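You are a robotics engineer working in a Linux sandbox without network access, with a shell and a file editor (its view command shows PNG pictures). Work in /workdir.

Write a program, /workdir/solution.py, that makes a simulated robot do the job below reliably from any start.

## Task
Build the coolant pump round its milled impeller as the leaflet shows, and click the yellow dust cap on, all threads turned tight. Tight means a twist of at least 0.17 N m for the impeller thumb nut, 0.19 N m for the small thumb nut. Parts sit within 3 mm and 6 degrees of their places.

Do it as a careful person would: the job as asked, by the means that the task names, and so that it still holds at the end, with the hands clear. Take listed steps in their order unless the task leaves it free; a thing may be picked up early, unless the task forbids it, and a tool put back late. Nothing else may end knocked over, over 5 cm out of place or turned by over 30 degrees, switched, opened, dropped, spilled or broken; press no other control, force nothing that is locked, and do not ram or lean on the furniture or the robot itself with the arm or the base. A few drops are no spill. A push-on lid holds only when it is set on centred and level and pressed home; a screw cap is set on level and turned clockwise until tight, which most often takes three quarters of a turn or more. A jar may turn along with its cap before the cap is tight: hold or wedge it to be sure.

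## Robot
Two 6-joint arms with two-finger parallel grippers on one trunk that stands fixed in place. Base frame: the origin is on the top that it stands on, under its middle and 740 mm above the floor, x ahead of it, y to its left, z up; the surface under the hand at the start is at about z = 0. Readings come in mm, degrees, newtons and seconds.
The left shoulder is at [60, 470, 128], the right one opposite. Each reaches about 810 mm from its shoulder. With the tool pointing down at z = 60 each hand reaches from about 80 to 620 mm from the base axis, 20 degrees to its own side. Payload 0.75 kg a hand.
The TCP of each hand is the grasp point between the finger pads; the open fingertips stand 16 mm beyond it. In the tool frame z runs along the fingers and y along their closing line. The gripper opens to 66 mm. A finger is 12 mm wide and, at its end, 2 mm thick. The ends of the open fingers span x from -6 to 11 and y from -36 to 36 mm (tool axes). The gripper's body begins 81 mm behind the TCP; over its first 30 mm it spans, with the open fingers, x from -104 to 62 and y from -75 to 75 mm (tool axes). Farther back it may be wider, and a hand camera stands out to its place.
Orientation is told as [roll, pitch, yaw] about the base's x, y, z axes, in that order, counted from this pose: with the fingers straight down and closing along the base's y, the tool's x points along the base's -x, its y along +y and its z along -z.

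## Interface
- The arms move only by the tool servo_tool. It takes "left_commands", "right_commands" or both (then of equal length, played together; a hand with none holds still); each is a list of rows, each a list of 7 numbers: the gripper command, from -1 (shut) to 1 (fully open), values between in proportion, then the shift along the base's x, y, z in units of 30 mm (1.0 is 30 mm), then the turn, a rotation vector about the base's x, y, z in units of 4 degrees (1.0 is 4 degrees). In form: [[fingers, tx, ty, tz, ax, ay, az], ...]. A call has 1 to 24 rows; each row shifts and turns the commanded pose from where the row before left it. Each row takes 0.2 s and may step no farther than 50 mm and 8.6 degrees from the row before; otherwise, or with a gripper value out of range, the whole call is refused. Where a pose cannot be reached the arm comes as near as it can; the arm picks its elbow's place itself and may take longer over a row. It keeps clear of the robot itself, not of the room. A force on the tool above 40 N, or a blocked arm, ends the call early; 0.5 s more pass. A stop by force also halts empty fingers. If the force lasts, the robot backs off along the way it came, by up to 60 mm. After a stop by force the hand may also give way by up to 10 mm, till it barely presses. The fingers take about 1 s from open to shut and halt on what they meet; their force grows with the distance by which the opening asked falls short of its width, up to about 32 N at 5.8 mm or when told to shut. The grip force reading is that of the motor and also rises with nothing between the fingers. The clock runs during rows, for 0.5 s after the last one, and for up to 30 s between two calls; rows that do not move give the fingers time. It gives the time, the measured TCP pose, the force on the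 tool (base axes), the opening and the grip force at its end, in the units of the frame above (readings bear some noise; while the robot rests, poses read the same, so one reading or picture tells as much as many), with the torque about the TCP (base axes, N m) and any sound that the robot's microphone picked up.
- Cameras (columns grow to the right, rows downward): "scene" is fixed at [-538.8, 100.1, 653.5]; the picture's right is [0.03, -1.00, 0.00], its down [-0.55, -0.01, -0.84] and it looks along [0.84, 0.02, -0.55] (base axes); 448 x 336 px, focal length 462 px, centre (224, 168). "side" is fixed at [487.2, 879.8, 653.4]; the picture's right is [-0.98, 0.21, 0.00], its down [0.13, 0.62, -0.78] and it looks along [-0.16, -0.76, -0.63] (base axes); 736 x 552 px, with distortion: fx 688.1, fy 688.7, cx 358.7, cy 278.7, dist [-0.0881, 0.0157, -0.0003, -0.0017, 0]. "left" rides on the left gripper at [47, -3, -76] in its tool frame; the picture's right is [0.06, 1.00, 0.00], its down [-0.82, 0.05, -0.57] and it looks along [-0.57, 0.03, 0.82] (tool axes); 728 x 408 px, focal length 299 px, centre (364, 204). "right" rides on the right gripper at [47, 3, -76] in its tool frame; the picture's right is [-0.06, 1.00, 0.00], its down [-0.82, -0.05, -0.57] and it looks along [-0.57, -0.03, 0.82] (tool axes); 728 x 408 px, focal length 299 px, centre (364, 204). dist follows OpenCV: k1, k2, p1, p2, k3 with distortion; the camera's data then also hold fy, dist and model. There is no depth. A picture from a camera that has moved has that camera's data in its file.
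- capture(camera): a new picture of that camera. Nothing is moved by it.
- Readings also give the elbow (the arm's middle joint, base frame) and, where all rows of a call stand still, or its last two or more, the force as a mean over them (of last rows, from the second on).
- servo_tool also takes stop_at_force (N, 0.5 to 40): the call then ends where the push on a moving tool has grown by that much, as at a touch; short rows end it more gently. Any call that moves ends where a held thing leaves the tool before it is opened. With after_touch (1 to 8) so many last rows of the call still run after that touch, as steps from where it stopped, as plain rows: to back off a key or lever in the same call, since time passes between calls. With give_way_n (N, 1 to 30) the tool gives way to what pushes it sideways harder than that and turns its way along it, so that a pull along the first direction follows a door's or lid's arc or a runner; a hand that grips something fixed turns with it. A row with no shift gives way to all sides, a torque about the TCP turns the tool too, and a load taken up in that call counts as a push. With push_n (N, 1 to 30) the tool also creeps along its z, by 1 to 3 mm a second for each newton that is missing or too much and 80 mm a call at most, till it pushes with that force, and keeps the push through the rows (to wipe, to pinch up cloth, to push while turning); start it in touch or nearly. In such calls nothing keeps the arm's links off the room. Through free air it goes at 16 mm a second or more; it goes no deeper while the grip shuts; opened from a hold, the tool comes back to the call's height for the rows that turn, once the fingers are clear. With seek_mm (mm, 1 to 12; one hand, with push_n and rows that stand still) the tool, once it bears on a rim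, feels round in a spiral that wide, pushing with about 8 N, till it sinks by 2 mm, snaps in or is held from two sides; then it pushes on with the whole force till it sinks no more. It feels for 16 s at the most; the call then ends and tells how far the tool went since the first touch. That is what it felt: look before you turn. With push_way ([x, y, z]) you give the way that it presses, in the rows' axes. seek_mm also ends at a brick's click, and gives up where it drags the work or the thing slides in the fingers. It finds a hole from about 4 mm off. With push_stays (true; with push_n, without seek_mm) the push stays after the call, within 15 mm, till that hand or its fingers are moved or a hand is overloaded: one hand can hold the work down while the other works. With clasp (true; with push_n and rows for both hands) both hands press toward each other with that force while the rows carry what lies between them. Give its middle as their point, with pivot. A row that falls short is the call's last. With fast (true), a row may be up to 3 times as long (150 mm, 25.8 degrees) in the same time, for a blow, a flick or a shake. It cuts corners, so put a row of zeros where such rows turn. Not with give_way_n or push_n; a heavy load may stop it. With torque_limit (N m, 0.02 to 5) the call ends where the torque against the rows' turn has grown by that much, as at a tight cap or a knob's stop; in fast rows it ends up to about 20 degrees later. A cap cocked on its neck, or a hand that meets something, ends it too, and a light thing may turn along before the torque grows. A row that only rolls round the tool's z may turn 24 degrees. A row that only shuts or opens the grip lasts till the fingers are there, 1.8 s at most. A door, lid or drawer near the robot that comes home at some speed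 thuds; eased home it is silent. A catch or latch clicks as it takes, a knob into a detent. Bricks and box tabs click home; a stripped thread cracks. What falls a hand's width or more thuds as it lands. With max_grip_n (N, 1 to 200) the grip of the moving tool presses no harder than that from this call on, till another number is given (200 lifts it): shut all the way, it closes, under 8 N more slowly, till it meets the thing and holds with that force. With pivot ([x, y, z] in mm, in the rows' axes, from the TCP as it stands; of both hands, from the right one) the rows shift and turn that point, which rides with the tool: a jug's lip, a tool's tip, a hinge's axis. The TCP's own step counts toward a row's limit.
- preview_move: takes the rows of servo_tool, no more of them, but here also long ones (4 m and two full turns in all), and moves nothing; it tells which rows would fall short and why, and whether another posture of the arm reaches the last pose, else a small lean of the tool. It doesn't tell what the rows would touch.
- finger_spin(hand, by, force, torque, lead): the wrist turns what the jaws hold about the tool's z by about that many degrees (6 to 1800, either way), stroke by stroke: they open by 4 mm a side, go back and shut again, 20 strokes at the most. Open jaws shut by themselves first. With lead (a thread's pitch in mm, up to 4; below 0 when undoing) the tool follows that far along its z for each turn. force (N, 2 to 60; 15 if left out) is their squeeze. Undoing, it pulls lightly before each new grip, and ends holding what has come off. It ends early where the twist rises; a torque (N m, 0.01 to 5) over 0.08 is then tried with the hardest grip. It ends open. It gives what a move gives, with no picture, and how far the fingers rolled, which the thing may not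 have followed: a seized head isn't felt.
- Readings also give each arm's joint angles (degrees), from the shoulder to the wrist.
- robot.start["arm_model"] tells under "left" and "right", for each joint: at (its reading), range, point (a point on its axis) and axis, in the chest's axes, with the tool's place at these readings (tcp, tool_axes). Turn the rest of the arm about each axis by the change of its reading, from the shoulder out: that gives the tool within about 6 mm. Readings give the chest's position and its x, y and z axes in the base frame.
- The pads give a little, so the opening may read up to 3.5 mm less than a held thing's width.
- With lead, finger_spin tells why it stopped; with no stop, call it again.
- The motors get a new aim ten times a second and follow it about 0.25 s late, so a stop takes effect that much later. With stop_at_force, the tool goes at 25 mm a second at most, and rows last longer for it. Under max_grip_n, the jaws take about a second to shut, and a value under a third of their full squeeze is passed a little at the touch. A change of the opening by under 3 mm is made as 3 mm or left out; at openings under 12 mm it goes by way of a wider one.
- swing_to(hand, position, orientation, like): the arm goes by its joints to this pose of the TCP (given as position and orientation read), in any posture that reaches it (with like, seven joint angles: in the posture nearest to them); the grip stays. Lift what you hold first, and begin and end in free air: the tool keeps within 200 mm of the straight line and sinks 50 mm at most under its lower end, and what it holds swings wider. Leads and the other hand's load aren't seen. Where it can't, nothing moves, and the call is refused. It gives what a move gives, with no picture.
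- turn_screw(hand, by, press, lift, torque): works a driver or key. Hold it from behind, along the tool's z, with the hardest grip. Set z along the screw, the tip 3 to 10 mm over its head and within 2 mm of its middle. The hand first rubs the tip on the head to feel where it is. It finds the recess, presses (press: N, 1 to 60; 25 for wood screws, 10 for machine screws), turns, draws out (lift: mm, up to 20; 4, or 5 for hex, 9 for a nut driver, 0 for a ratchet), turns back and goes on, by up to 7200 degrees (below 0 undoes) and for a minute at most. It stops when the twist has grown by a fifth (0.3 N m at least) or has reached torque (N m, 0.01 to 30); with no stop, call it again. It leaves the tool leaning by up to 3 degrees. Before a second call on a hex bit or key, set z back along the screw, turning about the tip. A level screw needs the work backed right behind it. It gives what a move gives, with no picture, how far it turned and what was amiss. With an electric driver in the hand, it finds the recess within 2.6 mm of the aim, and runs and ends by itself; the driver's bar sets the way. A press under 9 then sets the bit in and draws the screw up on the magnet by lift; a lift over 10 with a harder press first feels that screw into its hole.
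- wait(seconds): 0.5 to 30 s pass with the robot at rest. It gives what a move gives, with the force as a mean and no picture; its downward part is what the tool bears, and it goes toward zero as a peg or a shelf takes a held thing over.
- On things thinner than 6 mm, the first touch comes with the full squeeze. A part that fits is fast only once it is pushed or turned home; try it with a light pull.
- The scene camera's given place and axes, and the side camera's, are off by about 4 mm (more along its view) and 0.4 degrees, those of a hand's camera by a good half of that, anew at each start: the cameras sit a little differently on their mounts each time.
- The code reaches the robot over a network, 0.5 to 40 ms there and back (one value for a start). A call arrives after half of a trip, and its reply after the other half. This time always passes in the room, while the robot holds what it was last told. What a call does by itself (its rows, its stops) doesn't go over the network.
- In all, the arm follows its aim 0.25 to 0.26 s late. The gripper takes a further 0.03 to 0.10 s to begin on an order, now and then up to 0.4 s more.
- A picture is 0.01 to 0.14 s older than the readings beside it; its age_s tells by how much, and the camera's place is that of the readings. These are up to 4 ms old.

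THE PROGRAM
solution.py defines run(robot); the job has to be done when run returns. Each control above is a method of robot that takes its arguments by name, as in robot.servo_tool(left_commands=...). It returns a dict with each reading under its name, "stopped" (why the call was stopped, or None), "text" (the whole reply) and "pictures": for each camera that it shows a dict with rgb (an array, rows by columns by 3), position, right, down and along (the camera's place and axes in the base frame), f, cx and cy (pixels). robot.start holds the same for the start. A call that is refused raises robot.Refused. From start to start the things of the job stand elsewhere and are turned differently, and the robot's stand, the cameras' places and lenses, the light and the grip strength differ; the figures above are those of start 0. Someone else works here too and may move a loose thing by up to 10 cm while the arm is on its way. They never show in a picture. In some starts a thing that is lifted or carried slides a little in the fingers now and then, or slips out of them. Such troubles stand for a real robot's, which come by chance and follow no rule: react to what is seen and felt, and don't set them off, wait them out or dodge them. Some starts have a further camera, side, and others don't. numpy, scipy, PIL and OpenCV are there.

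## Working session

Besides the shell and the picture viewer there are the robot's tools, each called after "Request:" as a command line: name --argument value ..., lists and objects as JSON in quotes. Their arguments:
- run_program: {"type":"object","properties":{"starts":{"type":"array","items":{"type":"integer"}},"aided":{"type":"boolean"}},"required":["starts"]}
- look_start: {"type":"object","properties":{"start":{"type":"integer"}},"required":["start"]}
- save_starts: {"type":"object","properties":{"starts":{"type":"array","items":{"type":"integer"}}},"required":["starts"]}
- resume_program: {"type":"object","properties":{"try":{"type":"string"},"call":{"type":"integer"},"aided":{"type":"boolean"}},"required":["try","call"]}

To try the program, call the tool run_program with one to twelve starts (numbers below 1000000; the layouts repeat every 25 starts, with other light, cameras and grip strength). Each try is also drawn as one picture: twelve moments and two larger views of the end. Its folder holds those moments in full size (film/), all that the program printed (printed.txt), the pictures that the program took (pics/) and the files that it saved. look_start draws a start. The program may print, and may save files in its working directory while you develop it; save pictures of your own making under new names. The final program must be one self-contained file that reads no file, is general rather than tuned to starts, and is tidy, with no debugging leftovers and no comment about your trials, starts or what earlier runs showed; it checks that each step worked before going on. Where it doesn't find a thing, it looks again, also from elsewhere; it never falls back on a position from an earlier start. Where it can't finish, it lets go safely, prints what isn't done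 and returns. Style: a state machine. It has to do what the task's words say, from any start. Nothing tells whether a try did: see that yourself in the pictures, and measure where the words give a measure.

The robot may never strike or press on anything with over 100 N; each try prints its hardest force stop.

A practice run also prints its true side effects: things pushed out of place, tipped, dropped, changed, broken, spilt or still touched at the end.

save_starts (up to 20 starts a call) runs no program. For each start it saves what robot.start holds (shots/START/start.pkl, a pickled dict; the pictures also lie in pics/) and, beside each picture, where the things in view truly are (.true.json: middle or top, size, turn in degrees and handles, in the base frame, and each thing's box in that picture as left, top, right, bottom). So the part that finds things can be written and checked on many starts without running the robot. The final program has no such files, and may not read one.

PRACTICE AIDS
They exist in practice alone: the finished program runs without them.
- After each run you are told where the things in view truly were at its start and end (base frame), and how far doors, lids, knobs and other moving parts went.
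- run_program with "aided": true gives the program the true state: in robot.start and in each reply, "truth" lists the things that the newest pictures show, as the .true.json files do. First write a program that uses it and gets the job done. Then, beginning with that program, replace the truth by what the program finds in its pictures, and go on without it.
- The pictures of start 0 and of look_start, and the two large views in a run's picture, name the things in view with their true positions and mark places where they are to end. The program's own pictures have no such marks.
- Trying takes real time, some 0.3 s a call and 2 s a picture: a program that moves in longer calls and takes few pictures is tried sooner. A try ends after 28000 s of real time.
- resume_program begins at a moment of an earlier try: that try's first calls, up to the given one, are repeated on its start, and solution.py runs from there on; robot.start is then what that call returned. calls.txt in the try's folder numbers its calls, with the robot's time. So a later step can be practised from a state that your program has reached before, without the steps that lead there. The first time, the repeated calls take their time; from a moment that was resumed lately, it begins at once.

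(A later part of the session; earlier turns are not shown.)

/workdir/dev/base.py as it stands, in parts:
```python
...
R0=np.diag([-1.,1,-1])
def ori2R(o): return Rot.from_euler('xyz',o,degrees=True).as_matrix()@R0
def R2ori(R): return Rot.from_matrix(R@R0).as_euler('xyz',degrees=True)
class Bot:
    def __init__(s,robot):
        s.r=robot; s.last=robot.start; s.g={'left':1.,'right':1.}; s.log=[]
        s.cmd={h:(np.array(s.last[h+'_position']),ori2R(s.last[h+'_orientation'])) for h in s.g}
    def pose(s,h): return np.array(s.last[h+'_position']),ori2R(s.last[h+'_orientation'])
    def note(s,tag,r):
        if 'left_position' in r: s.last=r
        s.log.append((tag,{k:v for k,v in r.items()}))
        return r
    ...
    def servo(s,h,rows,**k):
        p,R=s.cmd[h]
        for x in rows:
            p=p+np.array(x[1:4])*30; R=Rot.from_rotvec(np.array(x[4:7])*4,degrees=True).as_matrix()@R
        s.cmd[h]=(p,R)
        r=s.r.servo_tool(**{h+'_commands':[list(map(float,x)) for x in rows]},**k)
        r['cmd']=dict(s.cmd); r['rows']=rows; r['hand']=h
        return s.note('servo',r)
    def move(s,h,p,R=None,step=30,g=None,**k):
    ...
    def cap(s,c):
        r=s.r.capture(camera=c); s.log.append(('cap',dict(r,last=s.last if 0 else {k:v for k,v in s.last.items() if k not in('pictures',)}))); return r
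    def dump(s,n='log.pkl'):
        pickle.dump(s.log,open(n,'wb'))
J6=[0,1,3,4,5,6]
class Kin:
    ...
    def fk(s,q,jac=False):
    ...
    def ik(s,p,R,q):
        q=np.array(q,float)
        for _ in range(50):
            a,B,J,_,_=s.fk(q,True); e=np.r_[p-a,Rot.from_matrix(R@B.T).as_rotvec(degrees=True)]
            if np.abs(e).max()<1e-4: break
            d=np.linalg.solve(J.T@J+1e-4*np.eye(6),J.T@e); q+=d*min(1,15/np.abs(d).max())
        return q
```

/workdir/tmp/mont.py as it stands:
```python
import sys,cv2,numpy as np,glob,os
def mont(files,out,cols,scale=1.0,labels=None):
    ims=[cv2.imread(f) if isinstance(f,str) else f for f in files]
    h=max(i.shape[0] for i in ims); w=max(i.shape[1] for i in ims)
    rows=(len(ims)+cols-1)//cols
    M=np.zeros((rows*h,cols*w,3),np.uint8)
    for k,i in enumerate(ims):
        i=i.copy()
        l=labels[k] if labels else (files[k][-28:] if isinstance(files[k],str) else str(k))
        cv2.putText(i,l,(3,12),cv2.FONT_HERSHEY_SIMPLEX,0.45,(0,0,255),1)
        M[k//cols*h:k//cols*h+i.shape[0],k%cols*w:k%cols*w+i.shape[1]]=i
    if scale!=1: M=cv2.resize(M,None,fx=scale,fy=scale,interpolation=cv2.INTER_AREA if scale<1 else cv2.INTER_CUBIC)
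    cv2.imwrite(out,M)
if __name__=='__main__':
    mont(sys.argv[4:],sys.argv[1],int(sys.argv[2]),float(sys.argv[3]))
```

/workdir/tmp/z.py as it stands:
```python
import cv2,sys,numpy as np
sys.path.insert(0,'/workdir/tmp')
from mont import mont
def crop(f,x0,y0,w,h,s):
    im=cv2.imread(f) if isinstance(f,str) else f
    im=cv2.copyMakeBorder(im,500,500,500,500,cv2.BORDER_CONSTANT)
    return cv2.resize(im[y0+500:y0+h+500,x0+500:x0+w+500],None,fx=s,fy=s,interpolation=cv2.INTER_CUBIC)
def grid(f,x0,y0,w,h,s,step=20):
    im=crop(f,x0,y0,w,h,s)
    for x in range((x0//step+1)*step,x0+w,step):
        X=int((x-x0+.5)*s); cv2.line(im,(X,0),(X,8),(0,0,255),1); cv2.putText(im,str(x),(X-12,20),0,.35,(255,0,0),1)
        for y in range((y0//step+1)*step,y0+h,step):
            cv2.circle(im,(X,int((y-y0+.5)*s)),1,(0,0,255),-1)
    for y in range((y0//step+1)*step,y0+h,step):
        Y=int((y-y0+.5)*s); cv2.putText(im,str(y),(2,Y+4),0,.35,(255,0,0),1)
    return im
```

```bash
cd /workdir; sed -i "s/s.cmd={h:(np.array(s.last\[h+'_position'\]),ori2R(s.last\[h+'_orientation'\]))/s.cmd={h:(np.array(s.last[h+'_position'])+[0,0,5],ori2R([0,0,0]))/" dev/base.py; cat dev/base.py > solution.py; cat >> solution.py <<'E'
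def Rz(a): return Rot.from_euler('z',a,degrees=True).as_matrix()
def run(robot):
    b=Bot(robot); K={h:Kin(robot.start,h) for h in ('left','right')}
    np.set_printoptions(suppress=True,precision=2,linewidth=200)
    ped=[t for t in robot.start['truth'] if t['name']=='pump pedestal'][0]; c=np.array(ped['centre']); c[2]=40
    rng=np.random.default_rng(int(c[0]+c[1]))
    def q(h): return np.array(b.last[h+'_joint angles'])[J6]
    def ok(h,p,R):
        p0,Ra=b.cmd[h]; w=Rot.from_matrix(R@Ra.T).as_rotvec(); qq=q(h)
        for t in np.linspace(0,1,12):
            pp=p0+(p-p0)*t; RR=Rot.from_rotvec(w*t).as_matrix()@Ra
            qq=K[h].ik(pp,RR,qq)
            if np.linalg.norm(K[h].fk(qq)[0]-pp)>.1 or (qq<K[h].rng[:,0]+5).any() or (qq>K[h].rng[:,1]-5).any() or qq[2]<22 or qq[2]>135 or qq[4]<30 or abs(qq[3])>60: return False
            if np.hypot(*pp[:2])<200: return False
        return True
    try:
        for h,o,park in (('left','right',[250,-380,290]),('right','left',[250,400,290])):
            b.move(o,park,ori2R([0,0,0]))
            n=0
            for it in range(3000):
                yaw=rng.uniform(-170,170); R=Rot.from_rotvec(np.r_[rng.normal(0,12 if h=='left' else 18,2),0],degrees=True).as_matrix()@Rz(yaw)@R0
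                a=np.radians(rng.uniform(12,24)); d=R@np.array([-np.sin(a),0,np.cos(a)])
                cam=c-d*rng.uniform(190,290); p=cam-R@np.array([47,0,-76])
                if p[2]<150 or p[0]>350 or not ok(h,p,R): continue
                r=b.move(h,p,R); b.servo(h,[[1,0,0,0,0,0,0]]*2)
                if 'short' in r['text'] or r['stopped']: print(r['text'])
                b.cap(h); n+=1
                if n>=(20 if h=='left' else 12): break
            p=b.cmd[h][0].copy(); p[2]=230; p[1]=150 if h=='left' else -150
            yaw=R2ori(b.cmd[h][1])[2]
            b.move(h,p,ori2R([0,0,yaw/2])); b.move(h,p,ori2R([0,0,0]))
        if c[1]>100:
            b.move('right',[250,-250,200]); b.move('left',[250,250,200])
            for g in (.5,0,-.25,-.5,-.75,-1):
                b.note('s',robot.servo_tool(left_commands=[[g,0,0,0,0,0,0]]*3,right_commands=[[g,0,0,0,0,0,0]]*3)); b.cap('left'); b.cap('right')
            b.g['left']=-.25
            b.move('right',[250,-130,190],ori2R([0,-50,90]),g=1)
            for yaw in (0,45,90,135,0,-45,-90):
                b.move('left',[250,80,170],ori2R([0,0,yaw])); b.cap('right'); b.cap('side')
    finally:
        b.dump()
E
```

```text
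(no output)
```

Request:
run_program --starts '[0,4,14]' --aided true

```text
start 0: the program ran to its end; ended at 173 s after 144 calls; force stops 0; side effects: none; picture: runs/006_start0/film.png
truly, at the start (base frame, mm): shaft seal middle [609.0, 191.0, 5.0], turned 0.0 degrees; bronze spacer middle [145.0, 35.0, 5.0], turned -26.0 degrees; milled impeller middle [306.0, 442.0, 16.0], turned -29.0 degrees; dowel pin middle [172.0, -135.0, 24.0], turned -101.0 degrees; dowel pin middle [162.0, -184.0, 24.0], turned -101.0 degrees; pump casing middle [511.0, 108.0, 20.0], turned -141.0 degrees; inlet cover middle [289.0, -71.0, 19.0], turned -121.0 degrees; impeller thumb nut middle [406.0, 254.0, 11.0], turned -31.0 degrees; dust cap middle [64.0, -91.0, 7.0], turned 64.0 degrees; small thumb nut middle [72.0, 71.0, 8.0], turned 156.0 degrees; small thumb nut middle [150.0, 179.0, 8.0], turned -86.0 degrees; small thumb nut middle [51.0, 225.0, 8.0], turned 68.0 degrees; pump pedestal middle [276.0, 120.0, 51.0], turned -135.0 degrees; leaflet middle [548.0, -122.0, 133.0], turned -135.0 degrees; dowel holder middle [167.0, -160.0, 10.0], turned -101.0 degrees
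truly, at the end (base frame, mm): shaft seal middle [609.0, 191.0, 5.0], turned 0.0 degrees; bronze spacer middle [145.0, 35.0, 5.0], turned -26.0 degrees; milled impeller middle [306.0, 442.0, 16.0], turned -29.0 degrees; dowel pin middle [172.0, -135.0, 24.0], turned -101.0 degrees; dowel pin middle [162.0, -184.0, 24.0], turned -101.0 degrees; pump casing middle [511.0, 108.0, 20.0], turned -141.0 degrees; inlet cover middle [289.0, -71.0, 19.0], turned -121.0 degrees; impeller thumb nut middle [406.0, 254.0, 11.0], turned -31.0 degrees; dust cap middle [64.0, -91.0, 7.0], turned 64.0 degrees; small thumb nut middle [72.0, 71.0, 8.0], turned 156.0 degrees; small thumb nut middle [150.0, 179.0, 8.0], turned -86.0 degrees; small thumb nut middle [51.0, 225.0, 8.0], turned 68.0 degrees; pump pedestal middle [276.0, 120.0, 51.0], turned -135.0 degrees; dowel holder middle [167.0, -160.0, 10.0], turned -101.0 degrees; leaflet middle [548.0, -122.0, 133.0], turned -135.0 degrees

start 4: the program ran to its end; ended at 140 s after 102 calls; force stops 0; side effects: none; picture: runs/006_start4/film.png
truly, at the start (base frame, mm): shaft seal middle [69.0, 53.0, 5.0], turned -55.0 degrees; bronze spacer middle [287.0, 258.0, 5.0], turned -63.0 degrees; milled impeller middle [587.0, 138.0, 16.0], turned 118.0 degrees; dowel pin middle [62.0, -79.0, 24.0], turned -140.0 degrees; dowel pin middle [24.0, -111.0, 24.0], turned -140.0 degrees; pump casing middle [447.0, 217.0, 20.0], turned -64.0 degrees; inlet cover middle [210.0, -137.0, 19.0], turned 117.0 degrees; impeller thumb nut middle [177.0, 265.0, 11.0], turned 73.0 degrees; dust cap middle [75.0, -182.0, 7.0], turned -60.0 degrees; small thumb nut middle [252.0, 189.0, 8.0], turned -114.0 degrees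; small thumb nut middle [273.0, -273.0, 8.0], turned 121.0 degrees; small thumb nut middle [122.0, 2.0, 8.0], turned 66.0 degrees; pump pedestal middle [276.0, 49.0, 51.0], turned -135.0 degrees; leaflet middle [572.0, -205.0, 133.0], turned -136.0 degrees; dowel holder middle [43.0, -95.0, 10.0], turned -140.0 degrees
truly, at the end (base frame, mm): shaft seal middle [69.0, 53.0, 5.0], turned -55.0 degrees; bronze spacer middle [287.0, 258.0, 5.0], turned -63.0 degrees; milled impeller middle [587.0, 138.0, 16.0], turned 118.0 degrees; dowel pin middle [62.0, -79.0, 24.0], turned -140.0 degrees; dowel pin middle [24.0, -111.0, 24.0], turned -140.0 degrees; pump casing middle [447.0, 217.0, 20.0], turned -64.0 degrees; inlet cover middle [210.0, -137.0, 19.0], turned 117.0 degrees; impeller thumb nut middle [177.0, 265.0, 11.0], turned 73.0 degrees; dust cap middle [75.0, -182.0, 7.0], turned -60.0 degrees; small thumb nut middle [252.0, 189.0, 8.0], turned -114.0 degrees; small thumb nut middle [273.0, -273.0, 8.0], turned 121.0 degrees; small thumb nut middle [122.0, 2.0, 8.0], turned 66.0 degrees; pump pedestal middle [276.0, 49.0, 51.0], turned -135.0 degrees; dowel holder middle [43.0, -95.0, 10.0], turned -140.0 degrees; leaflet middle [572.0, -205.0, 133.0], turned -136.0 degrees

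start 14: the program ran to its end; ended at 129 s after 102 calls; force stops 0; side effects: none; picture: runs/006_start14/film.png
truly, at the start (base frame, mm): shaft seal middle [84.0, 21.0, 5.0], turned 111.0 degrees; bronze spacer middle [107.0, 183.0, 5.0], turned 159.0 degrees; milled impeller middle [330.0, 192.0, 16.0], turned 78.0 degrees; dowel pin middle [7.0, -196.0, 24.0], turned -100.0 degrees; dowel pin middle [-2.0, -245.0, 24.0], turned -100.0 degrees; pump casing middle [436.0, 81.0, 20.0], turned -7.0 degrees; inlet cover middle [181.0, -279.0, 19.0], turned 166.0 degrees; impeller thumb nut middle [332.0, -151.0, 11.0], turned -36.0 degrees; dust cap middle [59.0, -332.0, 7.0], turned 148.0 degrees; small thumb nut middle [236.0, 247.0, 8.0], turned 94.0 degrees; small thumb nut middle [-89.0, -153.0, 8.0], turned -49.0 degrees; small thumb nut middle [-106.0, -360.0, 8.0], turned 151.0 degrees; pump pedestal middle [205.0, -21.0, 51.0], turned -135.0 degrees; leaflet middle [573.0, -198.0, 133.0], turned -135.0 degrees; dowel holder middle [2.0, -220.0, 10.0], turned -100.0 degrees
truly, at the end (base frame, mm): shaft seal middle [84.0, 21.0, 5.0], turned 111.0 degrees; bronze spacer middle [107.0, 183.0, 5.0], turned 159.0 degrees; milled impeller middle [330.0, 192.0, 16.0], turned 78.0 degrees; dowel pin middle [7.0, -196.0, 24.0], turned -100.0 degrees; dowel pin middle [-2.0, -245.0, 24.0], turned -100.0 degrees; pump casing middle [436.0, 81.0, 20.0], turned -7.0 degrees; inlet cover middle [181.0, -279.0, 19.0], turned 166.0 degrees; impeller thumb nut middle [332.0, -151.0, 11.0], turned -36.0 degrees; dust cap middle [59.0, -332.0, 7.0], turned 148.0 degrees; small thumb nut middle [236.0, 247.0, 8.0], turned 94.0 degrees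; small thumb nut middle [-89.0, -153.0, 8.0], turned -49.0 degrees; small thumb nut middle [-106.0, -360.0, 8.0], turned 151.0 degrees; pump pedestal middle [205.0, -21.0, 51.0], turned -135.0 degrees; leaflet middle [573.0, -198.0, 133.0], turned -135.0 degrees; dowel holder middle [2.0, -220.0, 10.0], turned -100.0 degrees
```

```bash
cd /workdir; ls runs; grep -h "short\|topped" runs/00[678]*/printed.txt
```

```text
003_start0
004_start0
005_start0
006_start0
006_start14
006_start4
```

```bash
cd /workdir; python3 - <<'E'
import cv2,glob,sys
sys.path.insert(0,'tmp')
from mont import mont
fs=sorted(glob.glob('runs/006_start0/pics/*_right.png'))[-7:]
fl=sorted(glob.glob('runs/006_start0/pics/*_left.png'))[-6:]
g=lambda f:cv2.convertScaleAbs((cv2.imread(f)/255.)**.6*255)
mont([cv2.rotate(g(f),cv2.ROTATE_180) for f in fs]+[g(f) for f in fl[1:]],'tmp/a.png',3,0.9)
fs=sorted(glob.glob('runs/006_start0/pics/*_side.png'))[-7:]
mont([cv2.resize(g(f)[0:330,250:650],None,fx=1.6,fy=1.6,interpolation=cv2.INTER_CUBIC) for f in fs[:6]],'tmp/b.png',3)
E
```

```text
(no output)
```

View /workdir/tmp/a.png

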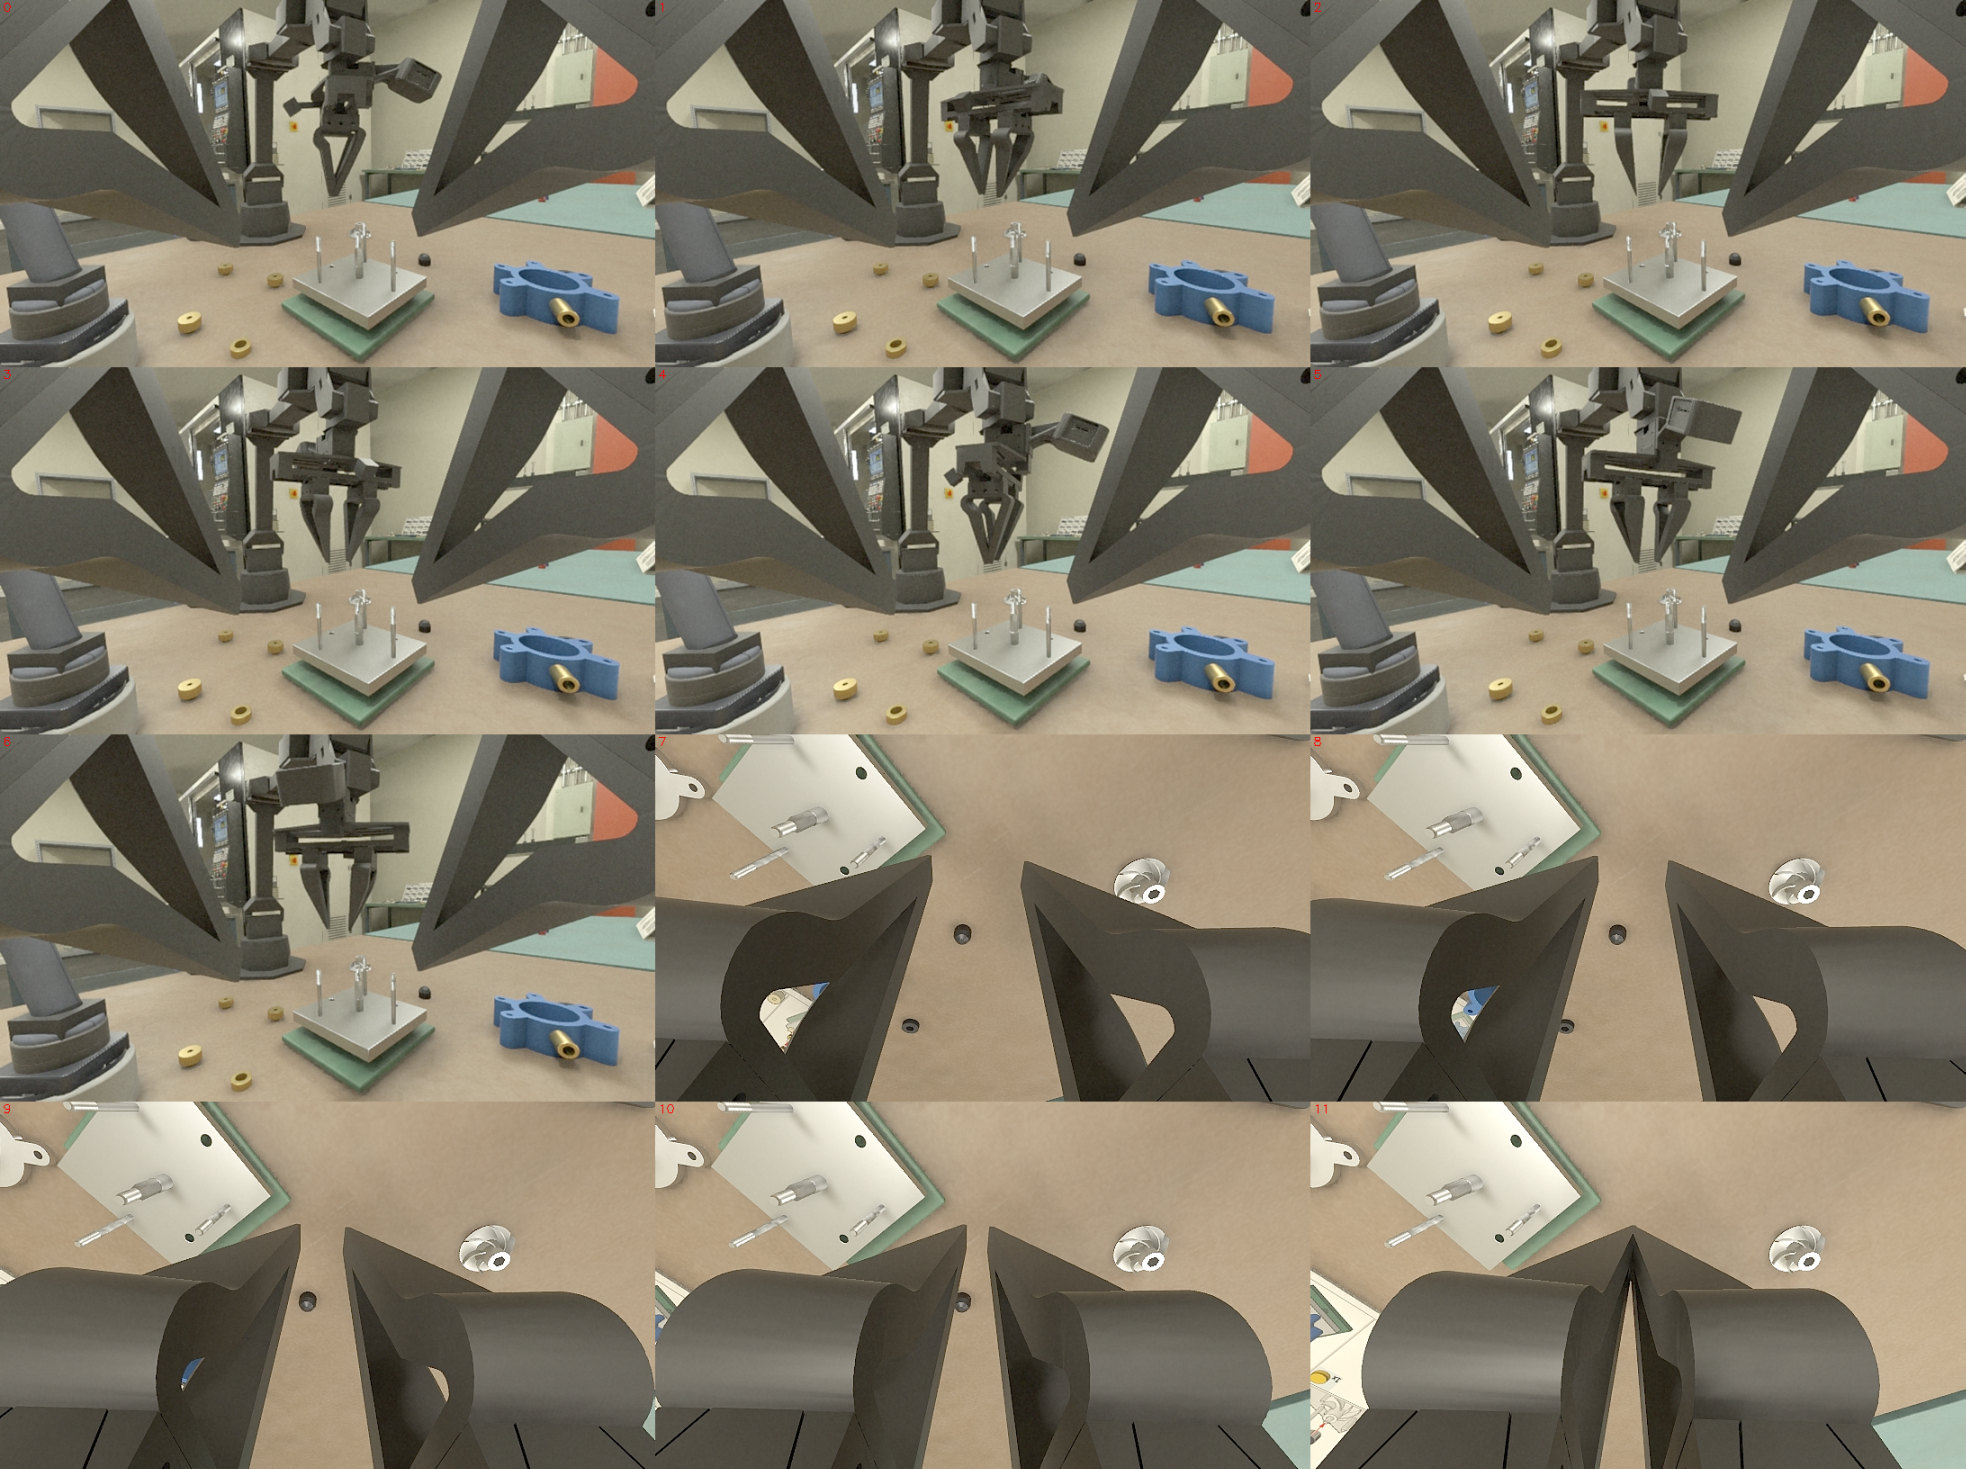

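View /workdir/tmp/b.png

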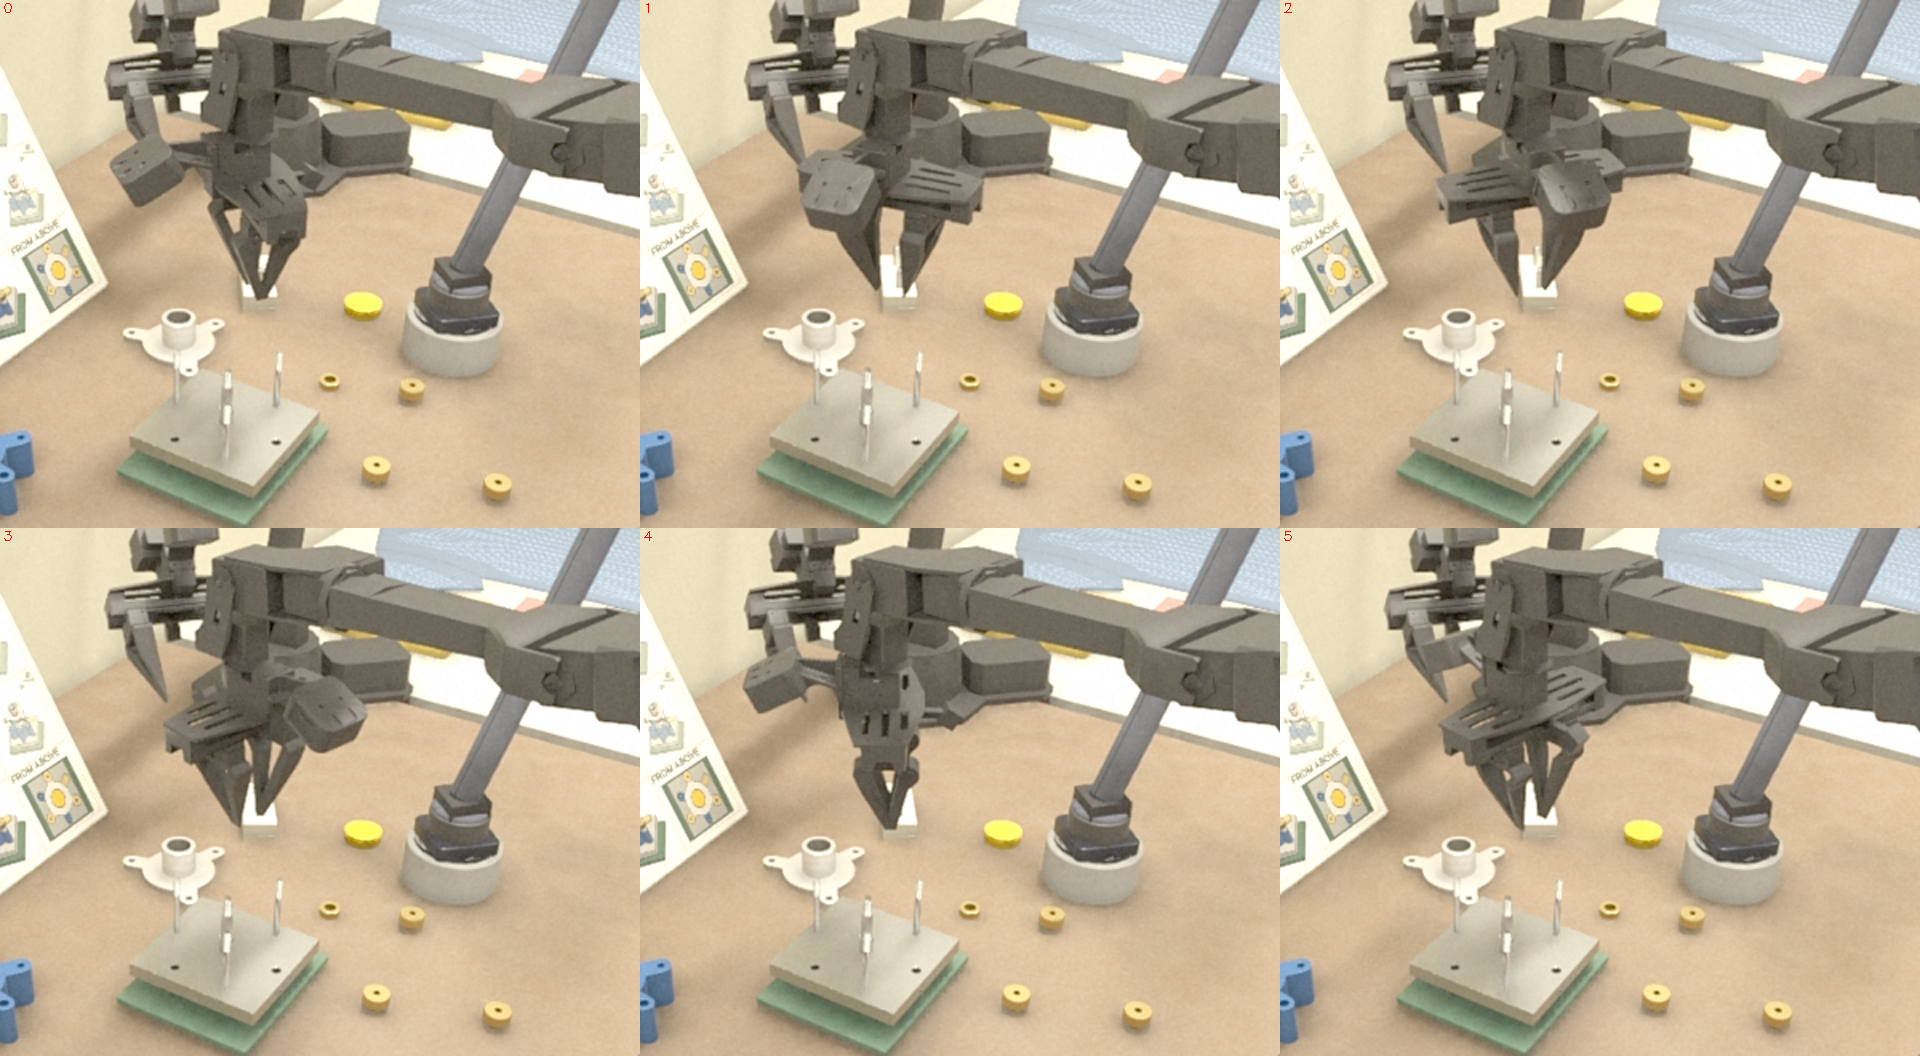

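```bash
cd /workdir; python3 - <<'E'
import cv2,glob,sys,pickle,numpy as np
sys.path.insert(0,'tmp')
from z import *
L=pickle.load(open('runs/006_start0/log.pkl','rb'))
caps=[r for t,r in L if t=='cap' and 'left' in r['pictures']]
g=lambda a:cv2.convertScaleAbs((a[:,:,::-1]/255.)**.6*255)
out=[]
for r in [caps[5],caps[-5],caps[-1]]:
    print(r['last']['left_width'])
    out.append(grid(g(r['pictures']['left']['rgb']),0,100,728,308,2.0,40))
mont(out,'tmp/a.png',1,labels=['']*3)
out=[]
for r in [caps[5],caps[-5]]:
    out.append(grid(g(r['pictures']['left']['rgb']),220,120,280,90,6,10))
mont(out,'tmp/b.png',1,labels=['']*3)
print([r['last']['left_width'] for r in caps[-6:]])
E
```

```text
66.1
33.1
0.0
[50.2, 33.1, 25.1, 16.0, 8.0, 0.0]
```

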